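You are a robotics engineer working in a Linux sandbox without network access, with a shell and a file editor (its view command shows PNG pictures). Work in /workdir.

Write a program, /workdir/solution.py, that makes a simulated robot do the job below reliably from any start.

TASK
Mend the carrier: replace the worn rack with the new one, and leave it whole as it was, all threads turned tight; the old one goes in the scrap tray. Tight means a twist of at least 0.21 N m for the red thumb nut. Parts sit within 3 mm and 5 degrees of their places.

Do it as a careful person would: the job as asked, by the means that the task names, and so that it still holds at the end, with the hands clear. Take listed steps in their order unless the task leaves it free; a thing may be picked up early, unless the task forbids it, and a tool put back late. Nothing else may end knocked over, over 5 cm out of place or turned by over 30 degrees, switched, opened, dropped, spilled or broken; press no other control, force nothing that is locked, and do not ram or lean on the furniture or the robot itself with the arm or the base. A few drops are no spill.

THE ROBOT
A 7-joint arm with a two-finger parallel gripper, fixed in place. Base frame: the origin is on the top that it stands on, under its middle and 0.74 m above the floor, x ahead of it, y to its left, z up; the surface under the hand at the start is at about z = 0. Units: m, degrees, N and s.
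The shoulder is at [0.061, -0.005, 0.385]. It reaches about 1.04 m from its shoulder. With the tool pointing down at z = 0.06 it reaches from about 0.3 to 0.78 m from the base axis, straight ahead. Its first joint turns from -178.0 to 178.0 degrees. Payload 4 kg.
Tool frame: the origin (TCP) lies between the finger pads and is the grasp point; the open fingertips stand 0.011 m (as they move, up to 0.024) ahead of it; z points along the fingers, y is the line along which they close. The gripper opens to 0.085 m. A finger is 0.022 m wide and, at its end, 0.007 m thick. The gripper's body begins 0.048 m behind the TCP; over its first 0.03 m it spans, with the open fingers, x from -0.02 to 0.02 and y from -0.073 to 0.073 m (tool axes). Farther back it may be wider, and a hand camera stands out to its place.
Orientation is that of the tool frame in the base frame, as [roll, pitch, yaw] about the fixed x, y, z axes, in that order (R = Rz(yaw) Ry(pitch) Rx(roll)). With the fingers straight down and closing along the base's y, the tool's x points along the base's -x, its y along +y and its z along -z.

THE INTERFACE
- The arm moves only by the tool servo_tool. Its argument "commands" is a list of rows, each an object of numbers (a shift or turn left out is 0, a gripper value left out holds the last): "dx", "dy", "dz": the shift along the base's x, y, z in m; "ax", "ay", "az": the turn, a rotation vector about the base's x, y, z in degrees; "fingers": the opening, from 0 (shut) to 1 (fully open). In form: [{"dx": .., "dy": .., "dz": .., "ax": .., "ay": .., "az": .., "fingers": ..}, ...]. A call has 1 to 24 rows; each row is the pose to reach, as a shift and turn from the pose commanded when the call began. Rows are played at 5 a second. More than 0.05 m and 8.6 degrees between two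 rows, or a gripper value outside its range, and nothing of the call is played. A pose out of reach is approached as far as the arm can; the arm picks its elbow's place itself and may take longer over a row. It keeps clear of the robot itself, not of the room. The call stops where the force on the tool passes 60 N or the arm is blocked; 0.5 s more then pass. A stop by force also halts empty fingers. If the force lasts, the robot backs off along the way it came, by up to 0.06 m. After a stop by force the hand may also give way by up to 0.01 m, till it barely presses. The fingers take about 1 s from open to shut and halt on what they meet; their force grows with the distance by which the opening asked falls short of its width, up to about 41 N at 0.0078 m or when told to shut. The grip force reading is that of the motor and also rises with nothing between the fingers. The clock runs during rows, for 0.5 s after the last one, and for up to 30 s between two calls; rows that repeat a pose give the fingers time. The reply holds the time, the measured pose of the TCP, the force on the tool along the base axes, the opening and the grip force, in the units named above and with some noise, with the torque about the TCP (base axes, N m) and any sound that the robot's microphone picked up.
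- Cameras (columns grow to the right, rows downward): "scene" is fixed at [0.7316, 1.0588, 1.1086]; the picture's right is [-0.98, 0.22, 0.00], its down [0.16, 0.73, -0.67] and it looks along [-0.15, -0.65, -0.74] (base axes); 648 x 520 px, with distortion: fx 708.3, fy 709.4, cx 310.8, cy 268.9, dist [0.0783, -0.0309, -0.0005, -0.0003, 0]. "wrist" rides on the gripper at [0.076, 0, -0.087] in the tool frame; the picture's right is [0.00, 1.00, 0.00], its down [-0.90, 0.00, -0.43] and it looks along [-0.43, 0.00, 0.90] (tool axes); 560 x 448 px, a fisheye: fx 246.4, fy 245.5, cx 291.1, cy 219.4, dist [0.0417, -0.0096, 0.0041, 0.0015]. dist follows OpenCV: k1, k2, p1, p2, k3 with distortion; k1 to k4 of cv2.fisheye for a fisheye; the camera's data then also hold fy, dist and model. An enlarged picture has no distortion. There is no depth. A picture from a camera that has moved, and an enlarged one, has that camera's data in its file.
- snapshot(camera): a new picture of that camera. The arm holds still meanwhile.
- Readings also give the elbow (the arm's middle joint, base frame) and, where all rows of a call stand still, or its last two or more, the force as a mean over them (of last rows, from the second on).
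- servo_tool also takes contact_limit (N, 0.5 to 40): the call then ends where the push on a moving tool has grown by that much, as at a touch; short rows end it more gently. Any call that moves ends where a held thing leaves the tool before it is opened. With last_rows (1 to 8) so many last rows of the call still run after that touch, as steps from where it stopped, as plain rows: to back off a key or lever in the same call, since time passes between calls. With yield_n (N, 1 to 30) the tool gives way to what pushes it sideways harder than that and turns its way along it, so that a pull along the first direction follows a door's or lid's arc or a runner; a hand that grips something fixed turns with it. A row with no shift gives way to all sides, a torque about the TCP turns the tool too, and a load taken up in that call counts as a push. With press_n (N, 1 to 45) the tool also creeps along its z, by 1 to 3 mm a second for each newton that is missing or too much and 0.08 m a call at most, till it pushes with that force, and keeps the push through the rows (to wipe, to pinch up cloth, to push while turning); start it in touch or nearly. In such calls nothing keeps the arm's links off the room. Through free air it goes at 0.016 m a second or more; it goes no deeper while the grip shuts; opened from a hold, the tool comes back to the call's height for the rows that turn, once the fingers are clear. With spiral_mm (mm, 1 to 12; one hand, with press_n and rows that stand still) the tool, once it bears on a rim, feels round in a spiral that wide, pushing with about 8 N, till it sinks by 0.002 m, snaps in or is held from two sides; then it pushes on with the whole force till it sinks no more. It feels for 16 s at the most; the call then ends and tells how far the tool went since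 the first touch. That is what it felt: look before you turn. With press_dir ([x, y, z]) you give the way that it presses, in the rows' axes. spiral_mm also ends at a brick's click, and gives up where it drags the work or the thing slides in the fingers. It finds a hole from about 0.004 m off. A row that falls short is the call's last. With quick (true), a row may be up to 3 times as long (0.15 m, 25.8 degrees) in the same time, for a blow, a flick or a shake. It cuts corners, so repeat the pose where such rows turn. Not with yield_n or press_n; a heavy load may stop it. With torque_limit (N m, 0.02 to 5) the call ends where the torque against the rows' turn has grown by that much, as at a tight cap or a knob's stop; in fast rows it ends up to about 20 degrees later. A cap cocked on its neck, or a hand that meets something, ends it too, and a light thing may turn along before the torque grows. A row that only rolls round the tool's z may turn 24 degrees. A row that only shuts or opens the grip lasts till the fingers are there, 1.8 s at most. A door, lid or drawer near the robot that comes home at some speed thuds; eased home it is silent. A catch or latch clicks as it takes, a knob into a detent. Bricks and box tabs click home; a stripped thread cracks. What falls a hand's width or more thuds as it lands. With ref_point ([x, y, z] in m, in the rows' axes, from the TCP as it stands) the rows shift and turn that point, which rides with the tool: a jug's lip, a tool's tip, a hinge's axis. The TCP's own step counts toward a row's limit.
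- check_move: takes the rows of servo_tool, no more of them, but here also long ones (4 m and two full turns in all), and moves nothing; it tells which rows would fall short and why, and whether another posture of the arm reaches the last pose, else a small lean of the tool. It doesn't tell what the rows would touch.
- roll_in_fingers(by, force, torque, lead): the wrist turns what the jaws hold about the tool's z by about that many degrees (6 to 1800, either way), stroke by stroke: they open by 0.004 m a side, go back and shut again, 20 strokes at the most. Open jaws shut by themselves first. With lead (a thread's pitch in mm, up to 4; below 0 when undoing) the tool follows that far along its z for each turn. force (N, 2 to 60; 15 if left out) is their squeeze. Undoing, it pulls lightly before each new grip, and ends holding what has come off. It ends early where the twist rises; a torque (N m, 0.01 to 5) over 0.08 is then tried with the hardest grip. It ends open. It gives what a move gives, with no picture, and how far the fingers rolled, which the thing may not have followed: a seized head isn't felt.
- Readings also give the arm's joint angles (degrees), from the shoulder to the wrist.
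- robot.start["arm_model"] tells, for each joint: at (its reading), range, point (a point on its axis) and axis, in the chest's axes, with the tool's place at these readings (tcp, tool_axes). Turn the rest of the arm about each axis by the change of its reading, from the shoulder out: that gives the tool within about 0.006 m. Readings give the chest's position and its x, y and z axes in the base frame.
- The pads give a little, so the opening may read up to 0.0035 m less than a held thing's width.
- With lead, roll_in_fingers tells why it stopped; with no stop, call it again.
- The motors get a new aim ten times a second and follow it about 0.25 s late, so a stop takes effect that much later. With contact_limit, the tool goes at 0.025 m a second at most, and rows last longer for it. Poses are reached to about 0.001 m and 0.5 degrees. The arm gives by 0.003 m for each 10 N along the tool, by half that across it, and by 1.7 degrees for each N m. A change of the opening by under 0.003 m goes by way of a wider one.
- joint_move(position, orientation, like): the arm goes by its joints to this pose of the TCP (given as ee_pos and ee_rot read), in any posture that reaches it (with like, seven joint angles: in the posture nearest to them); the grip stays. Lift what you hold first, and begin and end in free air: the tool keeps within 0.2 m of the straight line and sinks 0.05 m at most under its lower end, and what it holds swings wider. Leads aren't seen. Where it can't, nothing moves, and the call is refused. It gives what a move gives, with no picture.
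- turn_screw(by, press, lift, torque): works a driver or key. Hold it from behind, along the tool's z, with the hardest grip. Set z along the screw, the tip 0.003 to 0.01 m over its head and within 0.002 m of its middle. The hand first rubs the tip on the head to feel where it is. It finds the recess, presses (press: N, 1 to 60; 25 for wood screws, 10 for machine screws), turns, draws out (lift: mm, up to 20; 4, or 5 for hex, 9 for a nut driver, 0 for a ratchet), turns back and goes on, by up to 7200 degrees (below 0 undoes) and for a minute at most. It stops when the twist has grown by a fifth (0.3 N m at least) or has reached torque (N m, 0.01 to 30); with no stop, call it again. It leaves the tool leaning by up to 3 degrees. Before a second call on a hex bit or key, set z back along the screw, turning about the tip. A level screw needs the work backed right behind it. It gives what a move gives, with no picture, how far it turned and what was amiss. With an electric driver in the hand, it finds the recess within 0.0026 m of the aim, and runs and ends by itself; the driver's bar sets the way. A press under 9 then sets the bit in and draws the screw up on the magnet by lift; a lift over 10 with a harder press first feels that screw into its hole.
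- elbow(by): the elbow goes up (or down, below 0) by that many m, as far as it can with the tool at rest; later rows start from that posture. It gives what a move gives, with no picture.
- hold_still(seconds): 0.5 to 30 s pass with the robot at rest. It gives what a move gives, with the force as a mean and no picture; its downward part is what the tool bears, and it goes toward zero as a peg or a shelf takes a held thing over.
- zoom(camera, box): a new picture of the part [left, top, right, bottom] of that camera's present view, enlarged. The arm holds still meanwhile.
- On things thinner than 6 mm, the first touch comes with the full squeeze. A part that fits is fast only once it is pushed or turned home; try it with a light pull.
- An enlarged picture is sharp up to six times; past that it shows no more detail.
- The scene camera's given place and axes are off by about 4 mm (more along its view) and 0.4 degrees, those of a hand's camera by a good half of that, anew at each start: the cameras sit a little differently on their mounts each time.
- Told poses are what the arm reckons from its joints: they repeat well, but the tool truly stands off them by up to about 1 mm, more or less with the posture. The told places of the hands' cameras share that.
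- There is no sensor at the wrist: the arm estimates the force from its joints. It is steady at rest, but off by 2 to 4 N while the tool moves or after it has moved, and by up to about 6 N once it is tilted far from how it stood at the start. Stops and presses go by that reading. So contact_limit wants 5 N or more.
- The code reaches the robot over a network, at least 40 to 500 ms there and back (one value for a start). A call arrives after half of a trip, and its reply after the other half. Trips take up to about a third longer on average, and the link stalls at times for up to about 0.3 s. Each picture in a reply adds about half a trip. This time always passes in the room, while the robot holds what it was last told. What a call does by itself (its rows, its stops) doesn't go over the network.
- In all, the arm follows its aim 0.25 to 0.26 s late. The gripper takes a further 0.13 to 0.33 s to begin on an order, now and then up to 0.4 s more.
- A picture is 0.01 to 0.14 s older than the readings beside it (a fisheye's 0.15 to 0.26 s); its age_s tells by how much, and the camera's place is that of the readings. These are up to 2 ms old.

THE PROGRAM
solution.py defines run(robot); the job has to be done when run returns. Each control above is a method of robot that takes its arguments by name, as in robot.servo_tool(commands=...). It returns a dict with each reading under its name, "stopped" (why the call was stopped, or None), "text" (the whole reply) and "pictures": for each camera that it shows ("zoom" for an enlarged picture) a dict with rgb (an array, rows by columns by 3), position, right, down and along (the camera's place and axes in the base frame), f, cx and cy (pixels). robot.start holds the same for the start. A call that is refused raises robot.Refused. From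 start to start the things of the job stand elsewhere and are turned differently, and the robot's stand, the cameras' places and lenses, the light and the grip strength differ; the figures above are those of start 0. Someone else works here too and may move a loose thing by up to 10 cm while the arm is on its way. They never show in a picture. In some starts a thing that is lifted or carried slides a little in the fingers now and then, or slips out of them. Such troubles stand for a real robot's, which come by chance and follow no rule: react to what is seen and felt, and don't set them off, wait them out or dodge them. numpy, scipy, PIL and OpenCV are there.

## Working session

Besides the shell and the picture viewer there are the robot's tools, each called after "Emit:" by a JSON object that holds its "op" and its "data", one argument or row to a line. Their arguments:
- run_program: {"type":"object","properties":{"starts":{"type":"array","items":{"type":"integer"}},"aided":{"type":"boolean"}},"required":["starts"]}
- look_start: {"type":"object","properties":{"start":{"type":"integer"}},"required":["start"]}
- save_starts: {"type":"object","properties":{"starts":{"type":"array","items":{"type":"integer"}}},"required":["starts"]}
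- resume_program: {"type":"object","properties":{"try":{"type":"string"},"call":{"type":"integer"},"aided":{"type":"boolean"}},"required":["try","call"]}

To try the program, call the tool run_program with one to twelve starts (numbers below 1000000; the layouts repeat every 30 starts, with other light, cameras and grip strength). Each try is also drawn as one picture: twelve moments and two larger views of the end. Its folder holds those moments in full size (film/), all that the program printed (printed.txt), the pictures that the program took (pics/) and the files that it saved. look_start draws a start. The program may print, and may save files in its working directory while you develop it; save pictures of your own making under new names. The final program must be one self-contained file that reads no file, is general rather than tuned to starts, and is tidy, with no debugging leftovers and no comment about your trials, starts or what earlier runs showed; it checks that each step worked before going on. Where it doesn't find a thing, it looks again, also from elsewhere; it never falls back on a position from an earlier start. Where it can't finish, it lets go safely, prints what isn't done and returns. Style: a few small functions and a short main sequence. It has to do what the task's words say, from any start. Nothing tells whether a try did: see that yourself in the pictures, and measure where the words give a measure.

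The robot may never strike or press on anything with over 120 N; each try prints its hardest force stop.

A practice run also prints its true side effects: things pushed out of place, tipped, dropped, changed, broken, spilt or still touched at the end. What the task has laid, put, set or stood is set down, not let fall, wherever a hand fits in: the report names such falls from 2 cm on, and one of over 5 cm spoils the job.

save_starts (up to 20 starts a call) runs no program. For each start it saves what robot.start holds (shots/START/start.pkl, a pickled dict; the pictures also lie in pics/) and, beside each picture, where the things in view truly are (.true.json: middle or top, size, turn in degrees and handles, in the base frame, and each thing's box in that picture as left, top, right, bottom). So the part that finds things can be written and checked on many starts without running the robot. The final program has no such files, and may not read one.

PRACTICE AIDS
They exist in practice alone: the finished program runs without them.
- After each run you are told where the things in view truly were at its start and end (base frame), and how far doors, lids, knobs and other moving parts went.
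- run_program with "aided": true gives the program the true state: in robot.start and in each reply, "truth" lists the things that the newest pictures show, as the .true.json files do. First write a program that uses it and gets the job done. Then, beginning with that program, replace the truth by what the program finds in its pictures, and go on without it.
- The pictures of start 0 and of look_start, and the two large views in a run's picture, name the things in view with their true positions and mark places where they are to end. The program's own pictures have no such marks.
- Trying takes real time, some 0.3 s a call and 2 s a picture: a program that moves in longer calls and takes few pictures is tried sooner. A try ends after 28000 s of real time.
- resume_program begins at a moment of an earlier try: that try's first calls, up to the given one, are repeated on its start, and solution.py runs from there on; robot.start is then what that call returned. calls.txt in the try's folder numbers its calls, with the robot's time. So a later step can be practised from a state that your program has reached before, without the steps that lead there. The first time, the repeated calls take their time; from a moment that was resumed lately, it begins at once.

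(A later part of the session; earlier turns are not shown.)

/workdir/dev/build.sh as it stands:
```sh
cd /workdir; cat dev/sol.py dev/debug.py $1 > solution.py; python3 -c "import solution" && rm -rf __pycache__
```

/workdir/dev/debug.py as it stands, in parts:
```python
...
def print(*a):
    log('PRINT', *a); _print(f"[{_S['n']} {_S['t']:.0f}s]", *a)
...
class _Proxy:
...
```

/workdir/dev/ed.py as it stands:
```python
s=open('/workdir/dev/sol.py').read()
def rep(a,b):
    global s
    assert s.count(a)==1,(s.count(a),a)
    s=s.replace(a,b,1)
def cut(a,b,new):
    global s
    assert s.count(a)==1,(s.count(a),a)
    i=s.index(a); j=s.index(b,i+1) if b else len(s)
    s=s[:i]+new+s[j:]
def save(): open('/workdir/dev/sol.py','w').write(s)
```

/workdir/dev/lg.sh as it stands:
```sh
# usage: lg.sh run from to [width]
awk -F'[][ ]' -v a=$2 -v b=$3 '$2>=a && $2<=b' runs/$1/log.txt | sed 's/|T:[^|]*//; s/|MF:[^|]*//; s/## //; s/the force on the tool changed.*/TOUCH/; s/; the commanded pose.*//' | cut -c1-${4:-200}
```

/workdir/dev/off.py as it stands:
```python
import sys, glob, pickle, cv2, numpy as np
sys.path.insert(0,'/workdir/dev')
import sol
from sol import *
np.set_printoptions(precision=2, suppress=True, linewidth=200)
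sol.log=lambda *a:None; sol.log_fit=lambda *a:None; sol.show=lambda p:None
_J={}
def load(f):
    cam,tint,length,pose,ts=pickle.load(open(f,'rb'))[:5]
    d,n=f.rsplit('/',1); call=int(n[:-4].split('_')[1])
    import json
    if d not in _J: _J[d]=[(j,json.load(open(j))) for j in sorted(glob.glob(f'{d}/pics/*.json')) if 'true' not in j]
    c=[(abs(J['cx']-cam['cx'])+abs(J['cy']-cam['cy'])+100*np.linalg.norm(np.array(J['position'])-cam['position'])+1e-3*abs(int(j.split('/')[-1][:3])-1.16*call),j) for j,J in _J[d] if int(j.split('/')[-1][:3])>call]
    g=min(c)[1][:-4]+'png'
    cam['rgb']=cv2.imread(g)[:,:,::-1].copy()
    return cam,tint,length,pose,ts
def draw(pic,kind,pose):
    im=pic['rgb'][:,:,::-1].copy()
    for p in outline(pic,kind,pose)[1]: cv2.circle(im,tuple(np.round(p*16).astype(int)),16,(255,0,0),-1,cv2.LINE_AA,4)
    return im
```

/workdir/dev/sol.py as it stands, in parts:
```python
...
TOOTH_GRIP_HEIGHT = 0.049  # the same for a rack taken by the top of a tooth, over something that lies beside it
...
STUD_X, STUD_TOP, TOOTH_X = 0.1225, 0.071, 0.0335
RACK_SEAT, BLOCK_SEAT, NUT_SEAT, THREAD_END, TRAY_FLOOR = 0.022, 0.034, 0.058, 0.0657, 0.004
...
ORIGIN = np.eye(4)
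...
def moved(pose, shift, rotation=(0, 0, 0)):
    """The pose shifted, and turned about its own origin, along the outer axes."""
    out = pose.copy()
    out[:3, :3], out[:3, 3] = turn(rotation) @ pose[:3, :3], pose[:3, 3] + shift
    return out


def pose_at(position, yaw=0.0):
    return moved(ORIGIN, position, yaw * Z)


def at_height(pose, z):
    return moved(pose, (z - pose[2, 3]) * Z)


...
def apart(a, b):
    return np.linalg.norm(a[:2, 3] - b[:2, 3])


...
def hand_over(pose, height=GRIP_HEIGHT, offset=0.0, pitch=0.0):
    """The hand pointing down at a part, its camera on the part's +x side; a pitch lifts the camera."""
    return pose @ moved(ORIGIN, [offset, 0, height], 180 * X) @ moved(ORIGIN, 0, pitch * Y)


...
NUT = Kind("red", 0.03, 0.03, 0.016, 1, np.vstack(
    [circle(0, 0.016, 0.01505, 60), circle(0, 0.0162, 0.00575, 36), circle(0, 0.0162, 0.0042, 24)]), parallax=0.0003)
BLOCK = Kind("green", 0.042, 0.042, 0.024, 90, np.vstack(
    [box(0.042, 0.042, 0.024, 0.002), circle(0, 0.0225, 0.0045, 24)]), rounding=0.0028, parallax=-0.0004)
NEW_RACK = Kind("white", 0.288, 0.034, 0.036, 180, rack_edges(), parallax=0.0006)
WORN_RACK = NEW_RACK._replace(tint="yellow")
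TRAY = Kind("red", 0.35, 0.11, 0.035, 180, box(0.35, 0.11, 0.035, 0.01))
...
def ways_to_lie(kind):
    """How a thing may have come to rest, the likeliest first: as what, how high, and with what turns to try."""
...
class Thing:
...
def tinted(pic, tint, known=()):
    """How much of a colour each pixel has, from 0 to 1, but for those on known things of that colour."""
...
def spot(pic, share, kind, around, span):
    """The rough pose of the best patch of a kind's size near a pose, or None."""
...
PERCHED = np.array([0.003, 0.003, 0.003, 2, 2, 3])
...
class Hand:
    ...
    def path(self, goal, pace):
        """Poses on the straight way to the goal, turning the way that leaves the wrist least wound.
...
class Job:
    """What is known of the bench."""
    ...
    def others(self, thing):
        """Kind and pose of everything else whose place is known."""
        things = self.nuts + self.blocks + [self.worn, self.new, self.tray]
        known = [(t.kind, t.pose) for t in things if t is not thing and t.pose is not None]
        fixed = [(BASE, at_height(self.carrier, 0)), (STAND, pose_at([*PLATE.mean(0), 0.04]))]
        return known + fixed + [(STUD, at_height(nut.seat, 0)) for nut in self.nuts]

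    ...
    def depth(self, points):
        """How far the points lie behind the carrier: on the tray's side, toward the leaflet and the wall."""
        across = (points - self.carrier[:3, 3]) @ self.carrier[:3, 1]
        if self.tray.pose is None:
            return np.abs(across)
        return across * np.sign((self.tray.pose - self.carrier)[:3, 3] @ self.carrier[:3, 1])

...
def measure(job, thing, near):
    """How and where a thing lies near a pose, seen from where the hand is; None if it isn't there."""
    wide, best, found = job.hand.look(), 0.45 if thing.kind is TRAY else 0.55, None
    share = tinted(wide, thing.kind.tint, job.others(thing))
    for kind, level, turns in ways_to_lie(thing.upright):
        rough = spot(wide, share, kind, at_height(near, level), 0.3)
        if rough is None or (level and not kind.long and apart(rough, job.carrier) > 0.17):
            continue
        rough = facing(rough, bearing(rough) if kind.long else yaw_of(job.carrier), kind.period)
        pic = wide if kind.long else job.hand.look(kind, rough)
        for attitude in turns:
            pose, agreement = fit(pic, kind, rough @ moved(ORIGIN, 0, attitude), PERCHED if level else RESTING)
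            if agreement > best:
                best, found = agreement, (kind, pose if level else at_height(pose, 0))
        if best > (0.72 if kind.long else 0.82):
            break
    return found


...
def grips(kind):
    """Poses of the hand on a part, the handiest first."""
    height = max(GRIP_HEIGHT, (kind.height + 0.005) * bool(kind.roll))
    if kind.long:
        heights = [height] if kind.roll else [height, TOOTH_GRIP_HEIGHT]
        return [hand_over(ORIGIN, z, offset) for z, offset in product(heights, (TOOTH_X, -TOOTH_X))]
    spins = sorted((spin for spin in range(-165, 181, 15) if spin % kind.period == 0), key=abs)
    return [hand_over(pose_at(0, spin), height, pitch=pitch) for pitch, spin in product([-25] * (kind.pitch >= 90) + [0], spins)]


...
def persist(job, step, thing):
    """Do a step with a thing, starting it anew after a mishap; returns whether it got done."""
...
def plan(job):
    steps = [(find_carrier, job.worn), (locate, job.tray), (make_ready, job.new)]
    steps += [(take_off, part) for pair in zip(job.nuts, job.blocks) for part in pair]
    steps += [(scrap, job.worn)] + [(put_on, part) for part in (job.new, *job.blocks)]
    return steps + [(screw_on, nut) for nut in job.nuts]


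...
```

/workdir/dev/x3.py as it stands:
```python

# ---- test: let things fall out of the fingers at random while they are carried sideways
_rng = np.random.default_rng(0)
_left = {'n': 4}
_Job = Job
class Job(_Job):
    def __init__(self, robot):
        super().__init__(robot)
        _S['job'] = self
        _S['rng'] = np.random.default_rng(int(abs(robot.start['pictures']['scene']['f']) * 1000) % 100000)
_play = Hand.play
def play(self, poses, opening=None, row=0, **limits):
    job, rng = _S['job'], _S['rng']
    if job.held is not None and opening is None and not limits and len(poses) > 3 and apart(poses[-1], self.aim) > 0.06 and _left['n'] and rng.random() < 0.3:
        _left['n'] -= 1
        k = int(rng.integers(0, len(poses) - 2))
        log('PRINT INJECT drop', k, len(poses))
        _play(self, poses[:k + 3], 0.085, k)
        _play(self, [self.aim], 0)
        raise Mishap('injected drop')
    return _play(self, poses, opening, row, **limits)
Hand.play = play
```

View /workdir/runs/025_start14/fit064_247.jpg

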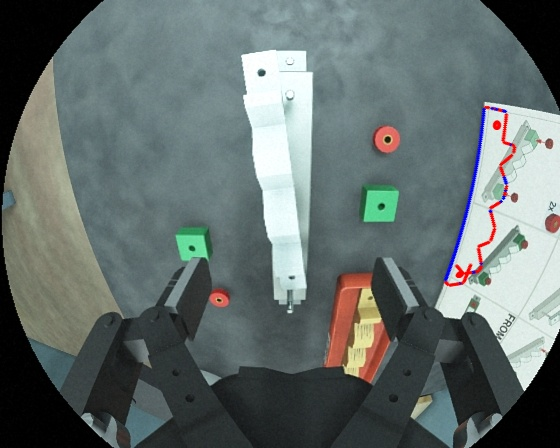

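```bash
cd /workdir && cp dev/sol.py dev/sol_v7.py && python3 - <<'E'
exec(open('dev/ed.py').read())
rep('''    share = tinted(wide, thing.kind.tint, job.others(thing))
    for kind, level, turns in ways_to_lie(thing.upright):
        rough = spot(wide, share, kind, at_height(near, level), 0.3)
        if rough is None or (level and not kind.long and apart(rough, job.carrier) > 0.17):
            continue
''','''    masked, bare = (tinted(wide, thing.kind.tint, known) for known in (job.others(thing), ()))
    for kind, level, turns in ways_to_lie(thing.upright):
        rough = spot(wide, bare if kind.long and level >= RACK_SEAT else masked, kind, at_height(near, level), 0.3)
        if rough is None or (level and not kind.long and apart(rough, job.carrier) > 0.17):
            continue
        by_leaflet = job.depth(rough[:3, 3]) > 0.2  # whose drawings look like parts
''')
rep('''            if agreement > best:
                best, found = agreement, (kind, pose if level''','''            if agreement > max(best, 0.7 * by_leaflet):
                best, found = agreement, (kind, pose if level''')
rep('''        heights = [height] if kind.roll else [height, TOOTH_GRIP_HEIGHT]
        return [hand_over(ORIGIN, z, offset) for z, offset in product(heights, (TOOTH_X, -TOOTH_X))]
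''','''        return [hand_over(ORIGIN, z, offset) for z, offset in product((height, TOOTH_GRIP_HEIGHT), (TOOTH_X, -TOOTH_X))]
''')
save()
E
cat > dev/t2.py <<'E'
import sys,re,glob; sys.path.insert(0,'/workdir/dev')
from off import *
import sol, time
def show(p): return None if p is None else np.r_[p[:3,3]*1000, Rotation.from_matrix(p[:3,:3]).as_euler('xyz',degrees=True)].round(1)
def fake(run, car, yaw, tray):
    job=Job.__new__(Job)
    job.nuts=[Thing('n',NUT) for _ in 'ab']; job.blocks=[Thing('b',BLOCK) for _ in 'ab']
    job.worn,job.new,job.tray=Thing('w',WORN_RACK),Thing('n',NEW_RACK),Thing('t',TRAY)
    job.carrier=pose_at([*car,RACK_SEAT],yaw); job.tray.pose=pose_at([*tray,0],yaw)
    for x,n in zip((-STUD_X,STUD_X),job.nuts): n.seat=at_height(job.carrier@pose_at(x*X),NUT_SEAT)
    return job
class H:
    def __init__(s,p): s.p=p
    def look(s,*a): return s.p
_fit=sol.fit; Q=[]
def fit2(pic,kind,rough,*a):
    r=_fit(pic,kind,rough,*a); Q.append((round(float(r[1]),2),kind.roll,show(r[0]).tolist())); return r
sol.fit=fit2
if __name__=='__main__':
    job=fake('',(0.541,0.194),45,(0.424,-0.099))
    seen=set()
    for f in sorted(glob.glob('runs/025_start14/fit*.pkl'),key=lambda f:int(f.split('_')[-1][:-4])):
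        call=int(f.split('_')[-1][:-4])
        if call in seen or call<200 or call>320: continue
        seen.add(call)
        pic,tint,length,pose,ts=load(f)
        if length<0.1 or 'model' not in pic: continue
        job.hand=H(pic); Q.clear(); t=time.time()
        near=pose_at([*(np.array(pic['position'])+0.25*np.array(pic['along']))[:2],0],45)
        r=measure(job,job.new,near)
        print(call,tint,show(near)[:2],r and (r[0].roll,show(r[1])),sorted(Q)[-2:],round(time.time()-t,1))
E
python3 dev/t2.py
```

```text
200 red [424.9 -99.7] None [(0.52, 180, [584.7, -118.1, 75.4, -27.0, 0.6, 46.6]), (0.58, 180, [592.2, -109.8, 75.8, -26.9, 1.5, 46.1])] 13.7
202 yellow [451.2 -37.8] None [(0.54, 90, [652.6, -85.3, 20.0, 0.0, 0.0, 46.9]), (0.64, 90, [647.0, -36.4, 64.7, 41.7, 9.1, 41.6])] 13.3
213 yellow [366.7 342.2] (0, array([605.4, 412.2,   0. ,   0. ,   0. ,  45.2])) [(0.77, 0, [605.4, 412.2, -1.4, 0.0, 0.0, 45.2])] 0.5
215 red [425.5 -99.4] None [(0.57, 90, [652.5, -88.0, 16.0, 0.0, 0.0, 47.0]), (0.57, 180, [586.0, -116.6, 75.8, -26.6, 1.0, 46.5])] 13.5
217 yellow [376.8 337.2] (-90, array([534.3, 224.3,  19.4,  27.2,   0.4,  44.6])) [(0.52, 90, [555.4, 215.7, 20.0, -2.6, 17.8, 31.6]), (0.58, -90, [534.3, 224.3, 19.4, 27.2, 0.4, 44.6])] 12.4
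225 yellow [431.4 -91.4] None [(0.48, 0, [634.3, -89.8, 22.0, 16.8, 8.9, 40.5]), (0.51, 90, [632.7, -101.7, 19.7, 0.4, 6.1, 42.5])] 10.6
231 red [423.  -98.8] None [(0.53, 180, [586.0, -113.4, 76.3, -26.6, -1.7, 47.5]), (0.57, 90, [649.7, -87.3, 17.9, 0.0, 0.0, 46.6])] 11.8
233 yellow [432.2 -90.6] None [(0.59, 90, [651.0, -87.2, 16.3, 0.0, 0.0, 46.6]), (0.59, 180, [595.8, -104.6, 74.7, -26.7, 1.9, 45.7])] 11.4
235 white [612.3 417. ] (0, array([606. , 414. ,   0. ,   0. ,   0. ,  45.1])) [(0.88, 0, [606.0, 414.0, 0.8, 0.0, 0.0, 45.1])] 0.4
247 white [543.5 194.1] (0, array([550.1, 221.7,  21. ,   0.8,   0.5,  52.1])) [(0.47, 90, [732.0, -4.4, 9.0, 0.0, 0.0, 47.0]), (0.75, 0, [550.1, 221.7, 21.0, 0.8, 0.5, 52.1])] 1.9
249 white [541.4 195.4] (0, array([549.8, 220.2,  22.2,   0. ,  -0. ,  52.1])) [(0.51, 90, [701.6, -2.8, 25.4, 0.0, 0.0, 47.0]), (0.74, 0, [549.8, 220.2, 22.2, 0.0, -0.0, 52.1])] 2.2
251 white [617.8  10.1] (180, array([553.7, 188. ,  55.7,  11.4,  -3.8,  44.1])) [(0.66, 180, [555.3, 187.3, 63.6, 11.6, -7.6, 43.4]), (0.68, 180, [553.7, 188.0, 55.7, 11.4, -3.8, 44.1])] 10.7
253 white [672.8  -5.9] None [(0.57, 90, [721.7, 13.2, 46.3, 20.4, 17.4, 38.8]), (0.58, 180, [708.1, 10.9, 75.8, -27.2, 24.9, 34.8])] 12.6
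257 white [597.8 -88.2] None [(0.35, -90, [472.2, 97.2, 35.0, -11.5, 9.9, 52.3]), (0.37, 0, [480.6, 106.1, 44.2, 37.9, 14.2, 55.3])] 12.7
265 white [625.7  56.9] (0, array([551. , 221.5,  23.1,   0.6,   0.2,  52.2])) [(0.17, 0, [794.2, 3.5, 11.5, 0.0, 0.0, 22.7]), (0.79, 0, [551.0, 221.5, 23.1, 0.6, 0.2, 52.2])] 2.2
269 white [475.8 219.1] (180, array([544.3, 217.4,  27.2,   2.9,  -0.1,  51.9])) [(0.64, 180, [546.9, 217.4, 133.6, -4.9, -35.3, 50.3]), (0.71, 180, [544.3, 217.4, 27.2, 2.9, -0.1, 51.9])] 12.8
272 white [681.   35.9] (0, array([550.4, 221.5,  21.9,  -1.1,   0.4,  52. ])) [(0.55, -90, [550.0, 222.6, 21.4, 0.5, 0.5, 52.6]), (0.65, 0, [550.4, 221.5, 21.9, -1.1, 0.4, 52.0])] 12.5
274 white [679.8  37.3] (-90, array([558.4, 170.4,  95.1,  20.1, -27.1,  35.1])) [(0.62, -90, [569.4, 192.9, 54.9, -24.9, 3.2, 46.0]), (0.64, -90, [558.4, 170.4, 95.1, 20.1, -27.1, 35.1])] 12.8
281 white [543.1 194.4] (0, array([550.1, 221.4,  20.8,   0.6,   0.6,  52.2])) [(0.47, 90, [731.1, -4.1, 10.0, 0.0, 0.0, 47.0]), (0.76, 0, [550.1, 221.4, 20.8, 0.6, 0.6, 52.2])] 1.9
283 white [541.7 195.5] (0, array([550.2, 220.3,  21.4,  -0.1,  -0.2,  52.2])) [(0.51, 90, [702.8, -2.3, 24.5, 0.0, 0.0, 47.0]), (0.74, 0, [550.2, 220.3, 21.4, -0.1, -0.2, 52.2])] 2.3
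285 white [618.3  11.7] (180, array([554.3, 188.2,  56.9,  11.3,  -4.3,  44.1])) [(0.67, 180, [540.3, 179.9, 37.6, 11.3, 7.0, 46.4]), (0.68, 180, [554.3, 188.2, 56.9, 11.3, -4.3, 44.1])] 12.1
287 white [684.1  12.8] None [(0.29, 90, [769.8, 7.2, 23.0, 23.8, 5.0, 29.0]), (0.31, 180, [724.9, -24.8, 16.3, 4.4, -14.8, 34.6])] 13.2
291 white [597.1 -87.1] (-90, array([552. , 220.9,  24.5, -11.6,   0.5,  52.9])) [(0.34, -90, [471.6, 99.2, 36.0, -11.4, 9.6, 52.4]), (0.65, -90, [552.0, 220.9, 24.5, -11.6, 0.5, 52.9])] 10.9
299 white [624.5  65.1] (0, array([551.1, 221.6,  23. ,   0.5,   0.4,  52.3])) [(0.6, 180, [659.2, -89.8, -28.0, 0.0, 0.0, 46.9]), (0.79, 0, [551.1, 221.6, 23.0, 0.5, 0.4, 52.3])] 1.8
304 white [651.9 -95.2] None [(0.63, 180, [658.5, -76.4, 32.5, -15.8, 8.2, 44.6]), (0.64, 180, [662.1, -71.2, 35.9, -16.7, 8.0, 44.7])] 13.8
306 white [660.5 -75.1] None [(0.33, -90, [508.0, 100.7, 66.2, 27.5, 2.4, 47.2]), (0.51, 90, [835.1, -272.9, -2.7, 0.0, 0.0, 18.9])] 13.4
308 white [658.4 -74.3] None [(0.6, 180, [698.0, -16.1, 67.0, -18.4, -6.2, 49.2]), (0.69, 180, [685.7, -30.0, 65.6, -18.6, -5.9, 49.1])] 12.7
310 white [685.5 -29.2] None [(0.61, 180, [688.6, -20.5, 70.5, -21.0, -6.6, 49.6]), (0.61, 180, [706.4, 1.4, 75.2, -22.4, 22.0, 38.2])] 8.9
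317 white [691.  -19.3] None [(0.46, -90, [539.4, 157.3, 42.7, -1.3, 8.8, 52.4]), (0.49, -90, [552.0, 173.8, 42.8, 10.2, -1.0, 44.1])] 8.1
319 white [688.5 -18.6] None [(0.52, 90, [653.4, -95.4, 3.3, 0.0, 0.0, 47.1]), (0.58, 180, [685.9, -17.9, 73.4, -20.1, -5.9, 49.4])] 8.6
```

```bash
cd /workdir && python3 - <<'E'
exec(open('dev/ed.py').read())
rep('''        by_leaflet = job.depth(rough[:3, 3]) > 0.2  # whose drawings look like parts
''','''        least = 0.7 if job.depth(rough[:3, 3]) > 0.2 else 0.6 if level else 0  # the leaflet and the base can deceive
''')
rep("max(best, 0.7 * by_leaflet)","max(best, least)")
save()
E
sed -n '/^def measure(/,/^def inspect/p' dev/sol.py
grep -E "mount|STEP|located|put down|held the" runs/025_start22/log.txt | sed -n 1,30p | cut -c1-140; grep -E "mount" runs/025_start14/log.txt;  grep -n "" runs/025_start22/calls.txt | sed -n '176,186p' | cut -c1-100; sh dev/lg.sh 025_start22 156 160 120; head -3 runs/025_start14/calls.txt; grep -n " 62[2-8]\." runs/025_start14/calls.txt | cut -c1-100
```

```text
def measure(job, thing, near):
    """How and where a thing lies near a pose, seen from where the hand is; None if it isn't there."""
    wide, best, found = job.hand.look(), 0.45 if thing.kind is TRAY else 0.55, None
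    masked, bare = (tinted(wide, thing.kind.tint, known) for known in (job.others(thing), ()))
    for kind, level, turns in ways_to_lie(thing.upright):
        rough = spot(wide, bare if kind.long and level >= RACK_SEAT else masked, kind, at_height(near, level), 0.3)
        if rough is None or (level and not kind.long and apart(rough, job.carrier) > 0.17):
            continue
        least = 0.7 if job.depth(rough[:3, 3]) > 0.2 else 0.6 if level else 0  # the leaflet and the base can deceive
        rough = facing(rough, bearing(rough) if kind.long else yaw_of(job.carrier), kind.period)
        pic = wide if kind.long else job.hand.look(kind, rough)
        for attitude in turns:
            pose, agreement = fit(pic, kind, rough @ moved(ORIGIN, 0, attitude), PERCHED if level else RESTING)
            if agreement > max(best, least):
                best, found = agreement, (kind, pose if level else at_height(pose, 0))
        if best > (0.72 if kind.long else 0.82):
            break
    return found


def inspect(job, thing, pose, spin):
[0 0s] STEP find_carrier the worn rack 0
[18 30s] mount [ 1.4048 -0.2058  2.8367] [-0.1094 -0.0083 -0.037 ] res 1.2
[18 30s] STEP locate the scrap tray 0
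[26 43s] located the scrap tray 0 0 (317.1,-66.1,0.0|0.00,0.00,45.13)
[26 43s] STEP make_ready the new rack 0
[33 55s] located the new rack 0 0 (734.2,427.4,0.0|0.00,0.00,-29.19)
[41 72s] held the new rack (30.4,0.1,39.2|-0.08,-5.73,0.20) 0.75
[43 77s] put down -0.6095532203412788
[47 82s] located the new rack 0 0 (669.2,309.4,0.0|0.00,0.00,44.92)
[47 82s] STEP take_off the near nut 0
[84 192s] held the near nut (-0.8,-0.1,27.2|-0.04,0.28,0.00) 0.88
[86 196s] put down -0.1891378705525769
[88 199s] STEP take_off the near block 0
[96 213s] held the near block (0.1,-0.2,27.6|0.04,-0.29,-0.23) 0.71
[98 217s] put down -0.20978886112740097
[100 220s] STEP take_off the far nut 0
[132 328s] held the far nut (-1.2,-0.1,28.4|-0.13,0.51,-0.00) 0.88
[134 332s] put down -0.16244172040369778
[136 335s] STEP take_off the far block 0
[144 349s] held the far block (-0.4,0.3,28.5|0.32,1.09,0.07) 0.81
[146 353s] put down -0.9672888438004256
[148 356s] STEP scrap the worn rack 0
[150 360s] located the scrap tray 0 0 (317.4,-65.2,0.0|0.00,0.00,45.15)
[164 385s] located the worn rack 90 0 (412.7,125.7,0.0|0.00,0.00,47.21)
[164 385s] STEP scrap the worn rack 1
[166 389s] located the scrap tray 0 0 (322.3,-72.2,0.0|0.00,0.00,42.88)
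[168 392s] located the worn rack 90 0 (412.3,125.3,0.0|0.00,0.00,47.21)
[176 404s] located the worn rack 90 0 (429.7,142.8,0.0|0.00,0.00,47.24)
[184 415s] located the worn rack 90 0 (446.3,158.8,0.0|0.00,0.00,47.24)
[188 423s] STEP scrap the worn rack 2
[18 35s] mount [ 1.7338 -0.0272 -1.4109] [-0.0227 -0.1881  0.0466] res 1.0
176:176 404.1 s snapshot
177:177 406.4 s servo_tool
178:178 407.8 s servo_tool
179:179 409.7 s servo_tool
180:180 410.6 s servo_tool
181:181 412.7 s servo_tool
182:182 413.7 s servo_tool
183:183 415.4 s servo_tool
184:184 415.6 s snapshot
185:185 417.7 s servo_tool
186:186 419.2 s servo_tool
[156 374s] servo 11 pos:[0.458,0.2533,0.1155]|rot:[180.0,-0.2,45.0]|F:[-0.4,1.1,-3.8]|op:0.034|ff:41.7|q:[14.9,48.4,-27.
[156 374s] PRINT INJECT drop 2 11
[157 376s] servo 5 pos:[0.3973,0.0944,0.115]|rot:[179.9,0.1,45.1]|F:[0.5,1.4,-0.6]|op:0.0852|ff:0.0|q:[-1.1,39.4,-23.1,1
[158 378s] servo 1 pos:[0.3974,0.0945,0.1149]|rot:[179.9,0.1,45.1]|F:[0.2,1.2,-0.8]|op:0.0|ff:34.2|q:[-1.1,39.4,-23.1,12
[158 378s] PRINT Amiss: injected drop
[159 380s] servo 1 pos:[0.3974,0.0945,0.1148]|rot:[179.9,0.1,45.1]|F:[0.3,1.5,-1.0]|op:0.0499|ff:0.0|q:[-1.1,39.4,-23.1,
[160 381s] servo 2 pos:[0.3972,0.0943,0.1455]|rot:[179.8,0.0,45.1]|F:[0.0,1.3,0.2]|op:0.0499|ff:0.0|q:[-6.0,36.0,-29.7,1
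1 1.2 s servo_tool
2 6.4 s servo_tool
3 6.9 s snapshot
243:243 624.2 s servo_tool
244:244 626.2 s servo_tool
245:245 627.8 s servo_tool
```

```bash
cd /workdir && cat > dev/x6.py <<'E'

STATES = {  # hand xy at the resumed call: mount, carrier, tray, loose parts, step index
 (0.397, 0.094): ([1.4048, -0.2058, 2.8367, -0.1094, -0.0083, -0.037], (0.4345, 0.2295, 45), (0.3174, -0.0652), dict(n0=(0.286, 0.266), n1=(0.556, 0.421), b0=(0.486, 0.126), b1=(0.428, 0.406), new=(0.669, 0.309), worn=(0.4, 0.1)), 7),
 (0.564, 0.217): ([1.7338, -0.0272, -1.4109, -0.0227, -0.1881, 0.0466], (0.541, 0.1943, 45), (0.424, -0.099), dict(n0=(0.351, 0.159), n1=(0.676, 0.173), b0=(0.407, 0.244), b1=(0.619, 0.116), new=(0.54, 0.2), worn=(0.431, -0.092)), 8),
}
def run(robot):
    robot.start['pictures'] = robot.snapshot(camera='wrist')['pictures']
    robot = _Proxy(robot)
    job = Job(robot); hand = job.hand
    mount, car, tray, parts, first = STATES[min(STATES, key=lambda k: np.linalg.norm(hand.pose[:2, 3] - k))]
    m = moved(ORIGIN, np.array(mount[:3]) / 1000, mount[3:])
    m[:3, 3] += hand.lens["position"] - m[:3, :3] @ hand.lens["position"]
    hand.mount = m
    job.carrier = job.new.seat = job.worn.seat = pose_at([*car[:2], RACK_SEAT], car[2])
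    for x, n, b in zip((-STUD_X, STUD_X), job.nuts, job.blocks):
        n.seat = at_height(job.carrier @ pose_at(x * X), NUT_SEAT); b.seat = at_height(n.seat, BLOCK_SEAT)
    job.tray.pose = pose_at([*tray, 0], car[2])
    for k, t in dict(n0=job.nuts[0], n1=job.nuts[1], b0=job.blocks[0], b1=job.blocks[1], new=job.new, worn=job.worn).items():
        t.pose = pose_at([*parts[k], 0], car[2])
    for step in plan(job)[first:first + 2]:
        print(step[0].__name__, persist(job, *step))
E
sh dev/build.sh dev/x6.py
```

```text
(no output)
```

Emit:
{"op": "resume_program", "data": {
  "try": "025_start22",
  "call": 160,
  "aided": true
}}

```text
start 22: the program ran to its end; ended at 436 s after 36 calls; force stops 0; side effects: none; picture: runs/026_start22/film.png
truly, at the start (base frame, m): rack middle [0.734, 0.427, 0.018], turned 151.0 degrees; green end block middle [0.521, 0.316, 0.046], turned -135.0 degrees; green end block middle [0.348, 0.143, 0.046], turned -135.0 degrees; red thumb nut middle [0.521, 0.316, 0.066], turned -135.0 degrees; red thumb nut middle [0.348, 0.143, 0.066], turned -135.0 degrees; worn rack middle [0.435, 0.23, 0.04], turned -135.0 degrees; mend scrap top [0.318, -0.064, 0.004], turned -135.0 degrees; leaflet middle [0.728, 0.027, 0.133], turned -137.0 degrees; scrap tray middle [0.318, -0.064, 0.018], turned -135.0 degrees
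truly, at the end (base frame, m): rack middle [0.435, 0.23, 0.04], turned -135.0 degrees; green end block middle [0.428, 0.406, 0.012], turned -135.0 degrees; green end block middle [0.484, 0.124, 0.012], turned -135.0 degrees; red thumb nut middle [0.556, 0.421, 0.008], turned 130.0 degrees; red thumb nut middle [0.286, 0.266, 0.008], turned 96.0 degrees; worn rack middle [0.33, -0.064, 0.021], turned -137.0 degrees; leaflet middle [0.728, 0.027, 0.133], turned -137.0 degrees; scrap tray middle [0.323, -0.07, 0.018], turned -137.0 degrees
[20 409s] scrap True
[35 436s] put_on True
```

Emit:
{"op": "resume_program", "data": {
  "try": "025_start14",
  "call": 245,
  "aided": true
}}

```text
start 14: the program ran to its end; ended at 797 s after 56 calls; force stops 0; side effects: none; picture: runs/027_start14/film.png
truly, at the start (base frame, m): rack middle [0.806, 0.28, 0.018], turned -65.0 degrees; green end block middle [0.628, 0.281, 0.046], turned -135.0 degrees; green end block middle [0.454, 0.108, 0.046], turned -135.0 degrees; red thumb nut middle [0.628, 0.281, 0.066], turned -135.0 degrees; red thumb nut middle [0.454, 0.108, 0.066], turned -135.0 degrees; worn rack middle [0.541, 0.194, 0.04], turned -135.0 degrees; mend scrap top [0.424, -0.099, 0.004], turned -135.0 degrees; scrap tray middle [0.424, -0.099, 0.018], turned -135.0 degrees; leaflet middle [0.753, -0.103, 0.133], turned -133.0 degrees
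truly, at the end (base frame, m): rack middle [0.541, 0.195, 0.04], turned 45.0 degrees; green end block middle [0.619, 0.116, 0.012], turned -135.0 degrees; green end block middle [0.454, 0.108, 0.046], turned -135.0 degrees; red thumb nut middle [0.676, 0.173, 0.008], turned -175.0 degrees; red thumb nut middle [0.351, 0.159, 0.008], turned -159.0 degrees; worn rack middle [0.431, -0.092, 0.022], turned -135.0 degrees; scrap tray middle [0.424, -0.099, 0.018], turned -135.0 degrees; leaflet middle [0.753, -0.103, 0.133], turned -133.0 degrees
[23 731s] Amiss: the new rack was not found
[39 769s] put_on True
[55 797s] put_on True
```

```bash
cd /workdir && grep -E "##|located|PRINT|grip|q=0\.[6-9]" runs/027_start14/log.txt | cut -c1-125 | head -50
```

```text
[1 630s] ## servo 4 pos:[0.564,0.2235,0.2001]|rot:[-179.9,0.1,45.1]|F:[1.1,0.9,-0.1]|MF:[0.75,1.3,0.32]|T:[-0.17,0.14,-0.3]|o
[3 647s] ## servo 11 pos:[0.5256,0.2303,0.2001]|rot:[179.9,0.3,115.2]|F:[0.5,0.6,-0.8]|MF:[0.68,0.85,-0.77]|T:[-0.02,0.0,-0.2
[6 663s] ## servo 5 pos:[0.5267,0.2303,0.3591]|rot:[179.9,0.2,115.2]|F:[0.2,1.1,-0.1]|T:[-0.45,-0.15,-0.15]|op:0.0851|ff:0.0|
[7 668s] ## servo 18 pos:[0.6281,-0.0926,0.3582]|rot:[-179.8,0.1,-8.9]|F:[-0.8,1.4,-0.3]|MF:[-0.04,0.72,-0.27]|T:[-0.37,-0.2,
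[9 686s] ## servo 13 pos:[0.4931,0.2499,0.36]|rot:[180.0,0.2,30.3]|F:[0.2,1.3,-1.5]|MF:[0.04,1.03,-0.99]|T:[-0.3,-0.08,-0.04]
[12 690s] ## servo 10 pos:[0.6572,0.0603,0.3592]|rot:[-179.7,0.3,6.1]|F:[-0.4,1.5,0.8]|MF:[-0.48,0.96,0.95]|T:[-0.48,-0.14,-0
[14 707s] ## servo 18 pos:[0.2711,0.4528,0.3597]|rot:[180.0,0.3,65.3]|F:[0.1,1.7,-0.3]|MF:[-0.7,0.95,-0.21]|T:[-0.3,0.03,-0.0
[17 714s] ## servo 18 pos:[0.5608,-0.0006,0.3591]|rot:[-179.8,0.4,0.2]|F:[0.3,1.1,0.3]|MF:[0.31,1.39,0.57]|T:[-0.31,0.38,-0.1
[19 717s] ## servo 7 pos:[0.6222,-0.1499,0.3591]|rot:[-179.9,0.3,-14.6]|F:[0.4,2.3,-0.2]|MF:[0.03,1.25,-0.4]|T:[-0.27,0.25,0.
[22 731s] ## servo 5 pos:[0.5431,-0.1295,0.3595]|rot:[-179.9,0.3,-14.5]|F:[0.3,1.4,-0.3]|MF:[0.44,1.29,-0.21]|T:[-0.14,0.04,0
[23 731s] PRINT Amiss: the new rack was not found
[24 735s] ## servo 11 pos:[0.5639,0.2236,0.3594]|rot:[-179.9,0.6,45.3]|F:[-1.2,0.8,-0.4]|T:[-0.23,-0.27,-0.15]|op:0.0851|ff:0
[25 738s] ## servo 7 pos:[0.5641,0.2232,0.1996]|rot:[-179.8,0.5,45.2]|F:[0.4,-0.2,0.2]|MF:[0.06,0.63,-0.35]|T:[-0.19,-0.02,0.
[26 738s] fit197 white 0 0 (550.2,221.3,21.4|-0.05,0.27,52.06) q=0.74 n=303 ERR [ 0.2  0.3 -0.6] yaw 0.1 tilt 0
[26 738s] located the new rack 0 0 (550.2,221.3,21.4|-0.05,0.27,52.06)
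[26 738s] grip the new rack (33.5,0.0,27.5|180.00,0.00,0.00) 6.7
[27 745s] ## servo 3 pos:[0.572,0.2479,0.1143]|rot:[179.8,0.6,52.4]|F:[-0.6,1.0,0.5]|T:[-0.17,-0.14,-0.13]|op:0.0479|ff:0.0|q
[28 747s] ## servo 3 pos:[0.5711,0.248,0.0933]|rot:[179.9,0.5,52.4]|F:[-0.1,1.8,-0.3]|MF:[-0.33,1.33,0.14]|T:[-0.43,-0.08,-0.
[29 750s] ## servo 8 pos:[0.571,0.2476,0.0476]|rot:[179.9,0.5,52.3]|F:[0.4,1.0,-1.0]|T:[-0.14,0.13,-0.05]|op:0.0479|ff:0.0|q:
[30 751s] ## servo 1 pos:[0.5712,0.2474,0.0481]|rot:[179.9,0.5,52.3]|F:[0.5,0.3,-1.3]|MF:[0.39,0.67,-0.99]|T:[-0.16,0.05,-0.0
[31 753s] ## servo 1 pos:[0.5712,0.2474,0.0481]|rot:[179.9,0.5,52.4]|F:[-0.9,2.9,-0.5]|MF:[0.06,1.36,-0.59]|T:[-0.37,-0.1,-0.
[32 757s] ## servo 12 pos:[0.5716,0.247,0.1148]|rot:[179.9,0.4,52.3]|F:[-0.2,1.5,-2.3]|T:[-0.25,0.1,-0.2]|op:0.0339|ff:37.1|q
[33 758s] ## servo 3 pos:[0.565,0.2177,0.1149]|rot:[-179.8,0.3,45.0]|F:[-1.1,1.1,-2.7]|MF:[-0.02,0.94,-2.03]|T:[-0.19,-0.27,-
[35 761s] ## servo 5 pos:[0.5651,0.2181,0.1034]|rot:[-179.8,0.3,45.0]|F:[-0.4,1.0,-1.7]|MF:[-0.97,1.23,-1.47]|T:[-0.33,0.02,-
[36 762s] ## servo 3 pos:[0.5654,0.2187,0.1011]|rot:[-179.8,0.3,45.0]|F:[-1.3,-0.2,-2.1]|MF:[-0.93,-0.02,-2.17]|T:[-0.26,-0.4
[37 766s] ## servo 10 pos:[0.5651,0.218,0.0485]|rot:[-179.8,0.4,45.1]|F:[-0.8,-1.0,-0.7]|T:[-0.32,-0.15,-0.05]|op:0.0339|ff:3
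[38 768s] ## servo 1 pos:[0.5654,0.219,0.0485]|rot:[-179.8,0.4,45.1]|F:[1.1,2.9,0.3]|MF:[0.39,1.16,-0.21]|T:[-0.37,0.11,-0.18
[39 769s] ## servo 2 pos:[0.565,0.2188,0.1146]|rot:[-179.9,0.3,45.1]|F:[-0.7,0.7,0.7]|T:[-0.34,-0.35,0.02]|op:0.0465|ff:0.0|q
[39 769s] PRINT put_on True
[40 771s] ## servo 7 pos:[0.4077,0.243,0.115]|rot:[-179.9,0.4,45.1]|F:[-0.3,0.9,0.4]|MF:[-0.97,1.31,0.26]|T:[-0.13,0.0,-0.2]|
[42 771s] fit200 green 0 0 (406.2,242.5,-1.5|0.00,0.00,45.09) q=0.85 n=126 ERR [-0.8 -1.5 -1.5] yaw 0.1 tilt 0
[42 771s] located the near block 0 0 (406.2,242.5,0.0|0.00,0.00,45.09)
[42 771s] grip the near block (0.0,0.0,27.5|180.00,0.00,0.00) 43.1
[43 775s] ## servo 1 pos:[0.4064,0.2425,0.1148]|rot:[-179.9,0.4,45.1]|F:[-0.8,1.6,-0.6]|T:[-0.39,-0.13,0.07]|op:0.0563|ff:0.1
[44 776s] ## servo 4 pos:[0.4068,0.2418,0.0721]|rot:[-179.9,0.4,45.1]|F:[-1.0,0.0,1.1]|MF:[-0.8,0.72,0.52]|T:[0.08,-0.17,-0.0
[45 779s] ## servo 8 pos:[0.4067,0.2423,0.0265]|rot:[-179.9,0.4,45.1]|F:[-1.7,1.2,1.0]|T:[-0.39,-0.36,-0.04]|op:0.0563|ff:0.0
[46 780s] ## servo 1 pos:[0.4067,0.2423,0.0269]|rot:[-179.9,0.4,45.1]|F:[-1.0,0.4,0.8]|MF:[-0.96,0.62,0.84]|T:[-0.26,-0.11,-0
[47 783s] ## servo 1 pos:[0.4067,0.2423,0.0269]|rot:[-179.9,0.4,45.5]|F:[-0.3,0.9,0.1]|MF:[-0.37,0.87,0.08]|T:[-0.15,0.04,-0.
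[48 784s] ## servo 4 pos:[0.4062,0.2419,0.1149]|rot:[-179.9,0.4,45.5]|F:[-0.6,2.3,-1.7]|T:[-0.37,-0.12,-0.06]|op:0.0416|ff:36
[49 787s] ## servo 7 pos:[0.455,0.1072,0.1144]|rot:[-179.9,0.4,45.5]|F:[-0.5,2.4,-0.1]|MF:[-0.64,1.79,-0.21]|T:[-0.5,-0.17,-0
[50 787s] fit201 green 0 0 (455.6,107.4,87.6|0.02,0.17,45.60) q=0.61 n=126 ERR [-0.4 -1.6 -0.4] yaw -0.4 tilt 0
[51 790s] ## servo 5 pos:[0.4541,0.1072,0.1032]|rot:[-179.8,0.4,45.5]|F:[-0.9,0.6,0.6]|MF:[-0.8,0.79,0.35]|T:[-0.06,0.0,-0.05
[52 791s] ## servo 3 pos:[0.4528,0.1066,0.1015]|rot:[-179.9,0.4,44.9]|F:[-0.8,1.7,-2.8]|MF:[-0.33,1.49,-2.18]|T:[-0.24,-0.08,
[53 794s] ## servo 8 pos:[0.4533,0.1067,0.0611]|rot:[-179.9,0.4,45.0]|F:[-0.5,1.2,1.8]|T:[-0.13,0.08,-0.22]|op:0.0416|ff:36.0
[54 796s] ## servo 1 pos:[0.4533,0.1067,0.061]|rot:[-179.9,0.4,45.0]|F:[-0.3,1.2,1.2]|MF:[-0.47,1.38,1.37]|T:[-0.08,0.11,-0.2
[55 797s] ## servo 2 pos:[0.4529,0.1064,0.1151]|rot:[-179.9,0.3,44.9]|F:[-1.0,2.5,0.1]|T:[-0.29,-0.24,-0.1]|op:0.0539|ff:0.0|
[55 797s] PRINT put_on True
```

```bash
cd /workdir && sh dev/lg.sh 027_start14 2 2 140 | grep -A2 "22.0|" | head -20;  sh dev/lg.sh 027_start14 4 4 140 | grep -A1 "22.0|" | head -4; sh dev/lg.sh 027_start14 26 26 140 | grep -A1 "22.0|" | head
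```

```text
[2 630s] spot white 0 0 0.54 (548.3,208.6,22.0|0.00,0.00,46.00)
[2 630s] fit5 white 0 0 (552.2,198.4,31.7|-5.89,-2.90,45.07) q=0.44 n=292 ERR [  0.3 -22.    9.6] yaw -6.9 tilt 0
[2 630s] spot white 90 0 0.55 (547.5,212.0,22.0|0.00,0.00,50.00)
[2 630s] fit6 white 90 0 (548.2,219.7,11.9|0.75,7.42,51.86) q=0.40 n=275 ERR [ -0.2   0.3 -11.3] yaw -0.1 tilt 0
[2 630s] spot white -90 0 0.55 (547.5,212.0,22.0|0.00,0.00,50.00)
[2 630s] fit7 white -90 0 (544.5,221.1,16.6|7.19,1.54,52.01) q=0.46 n=265 ERR [-3.6 -0.8 -6.6] yaw 0.0 tilt 0
[2 630s] spot white 180 0 0.54 (548.3,208.6,22.0|0.00,0.00,46.00)
[2 630s] fit8 white 180 0 (557.6,205.2,43.3|-6.71,-11.00,45.83) q=0.44 n=255 ERR [  3.7 -16.8  20.9] yaw -6.2 tilt 0
[2 630s] spot white 0 0 0.29 (709.5,-24.4,18.0|0.00,0.00,26.00)
[4 647s] spot white 0 0 0.67 (547.7,214.6,22.0|0.00,0.00,48.00)
[4 647s] fit41 white 0 0 (554.1,211.7,24.9|-14.61,-4.58,50.88) q=0.33 n=303 ERR [-0.3 -7.5  2.3] yaw -1.1 tilt 0
[4 647s] spot white 90 0 0.67 (550.6,214.7,22.0|0.00,0.00,48.00)
[4 647s] fit42 white 90 0 (545.0,221.3,15.1|39.24,-0.41,52.15) q=0.47 n=235 ERR [  3.5  -6.4 -11.7] yaw 0.1 tilt 0
[26 738s] spot white 0 0 0.53 (548.3,211.5,22.0|0.00,0.00,46.00)
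[26 738s] fit185 white 0 0 (560.0,206.9,30.2|-4.89,-5.72,45.22) q=0.44 n=292 ERR [  7.7 -14.3   8.1] yaw -6.8 tilt 0
[26 738s] spot white 90 0 0.54 (547.9,211.7,22.0|0.00,0.00,48.00)
[26 738s] fit186 white 90 0 (540.9,211.2,20.9|0.96,14.67,52.15) q=0.41 n=265 ERR [-6.2 -6.6 -2.6] yaw 0.1 tilt 0
[26 738s] spot white -90 0 0.54 (547.9,211.7,22.0|0.00,0.00,48.00)
[26 738s] fit187 white -90 0 (544.5,221.3,15.2|6.66,2.08,52.06) q=0.49 n=265 ERR [-3.6 -0.5 -7.9] yaw 0.1 tilt 0
[26 738s] spot white 180 0 0.53 (548.3,211.5,22.0|0.00,0.00,46.00)
[26 738s] fit188 white 180 0 (557.5,205.3,43.1|-6.77,-10.71,45.81) q=0.43 n=255 ERR [  3.7 -16.6  20.7] yaw -6.2 tilt 0
```

```bash
cd /workdir && cat > dev/t3.py <<'E'
import sys; sys.path.insert(0,'/workdir/dev')
from t2 import *
import json
def raw(j):
    J=json.load(open(j)); J['rgb']=cv2.imread(j[:-4]+'png')[:,:,::-1].copy(); return J
for j in sorted(glob.glob('runs/027_start14/pics/*wrist.json'))[:14]+sorted(glob.glob('runs/025_start14/pics/29*wrist.json')):
    pic=raw(j)
    if np.linalg.norm(np.array(pic['position'][:2])-[0.57,0.25])>0.12 or pic['position'][2]<0.25: continue
    b=tinted(pic,'white'); out=[]
    for name,sh in (('1',b),('2',b**2),('3',b**3)):
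        r=spot(pic,sh,NEW_RACK,pose_at([0.54,0.2,RACK_SEAT]),0.3)
        if r is None: out.append((name,None)); continue
        qs=[round(float(_fit(pic,NEW_RACK,r@pose_at(0,s),PERCHED)[1]),2) for s in (0,4,-4)]
        out.append((name,show(r)[[0,1,5]].tolist(),qs))
    print(j[-14:],np.round(pic['position'],2),out)
E
sed -i 's/^_fit=sol.fit; Q=\[\]/_fit=sol.fit; Q=[]; __all__=[n for n in dir() if not n.startswith("__")]/' dev/t2.py; python3 dev/t3.py
```

```text
295_wrist.json [0.62 0.28 0.29] [('1', [556.7, 217.3, 46.0], [0.4, 0.72, 0.26]), ('2', [550.7, 211.9, 48.0], [0.72, 0.72, 0.43]), ('3', [552.0, 213.4, 48.0], [0.73, 0.72, 0.41])]
298_wrist.json [0.49 0.3  0.29] [('1', [550.0, 215.1, 50.0], [0.7, 0.7, 0.28]), ('2', [549.9, 212.6, 52.0], [0.7, 0.29, 0.33]), ('3', [548.8, 213.5, 50.0], [0.7, 0.7, 0.28])]
304_wrist.json [0.56 0.29 0.45] [('1', [546.2, 210.5, 50.0], [0.7, 0.7, 0.47]), ('2', [548.0, 208.9, 48.0], [0.47, 0.7, 0.47]), ('3', [547.9, 211.7, 48.0], [0.7, 0.7, 0.47])]
320_wrist.json [0.62 0.28 0.29] [('1', [555.2, 218.7, 46.0], [0.41, 0.74, 0.26]), ('2', [550.7, 211.9, 48.0], [0.74, 0.74, 0.42]), ('3', [552.0, 213.4, 48.0], [0.74, 0.74, 0.41])]
292_wrist.json [0.62 0.27 0.29] [('1', [549.4, 210.4, 48.0], [0.75, 0.75, 0.45]), ('2', [552.0, 213.4, 48.0], [0.75, 0.75, 0.43]), ('3', [552.0, 213.4, 48.0], [0.75, 0.75, 0.43])]
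295_wrist.json [0.49 0.29 0.29] [('1', [548.8, 213.5, 50.0], [0.74, 0.74, 0.3]), ('2', [548.8, 213.5, 50.0], [0.74, 0.74, 0.3]), ('3', [547.5, 212.0, 50.0], [0.74, 0.74, 0.31])]
```

```bash
cd /workdir && python3 - <<'E'
exec(open('dev/ed.py').read())
rep('''    masked, bare = (tinted(wide, thing.kind.tint, known) for known in (job.others(thing), ()))
''','''    masked = tinted(wide, thing.kind.tint, job.others(thing))
    vivid = tinted(wide, thing.kind.tint) ** 2  # in this a rack outshines the base that it lies on
''')
rep("bare if kind.long and level >= RACK_SEAT else masked","vivid if kind.long and level >= RACK_SEAT else masked")
save()
E
sed -i 's/% 100000)$/% 100000 + 7)/' dev/x3.py; sed -i "s/_left = {'n': 4}/_left = {'n': 3}/" dev/x3.py; grep -n "rng" dev/x3.py; sh dev/build.sh dev/x3.py
```

```text
3:_rng = np.random.default_rng(0)
10:        _S['rng'] = np.random.default_rng(int(abs(robot.start['pictures']['scene']['f']) * 1000) % 100000 + 7)
13:    job, rng = _S['job'], _S['rng']
14:    if job.held is not None and opening is None and not limits and len(poses) > 3 and apart(poses[-1], self.aim) > 0.06 and _left['n'] and rng.random() < 0.3:
16:        k = int(rng.integers(0, len(poses) - 2))
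```

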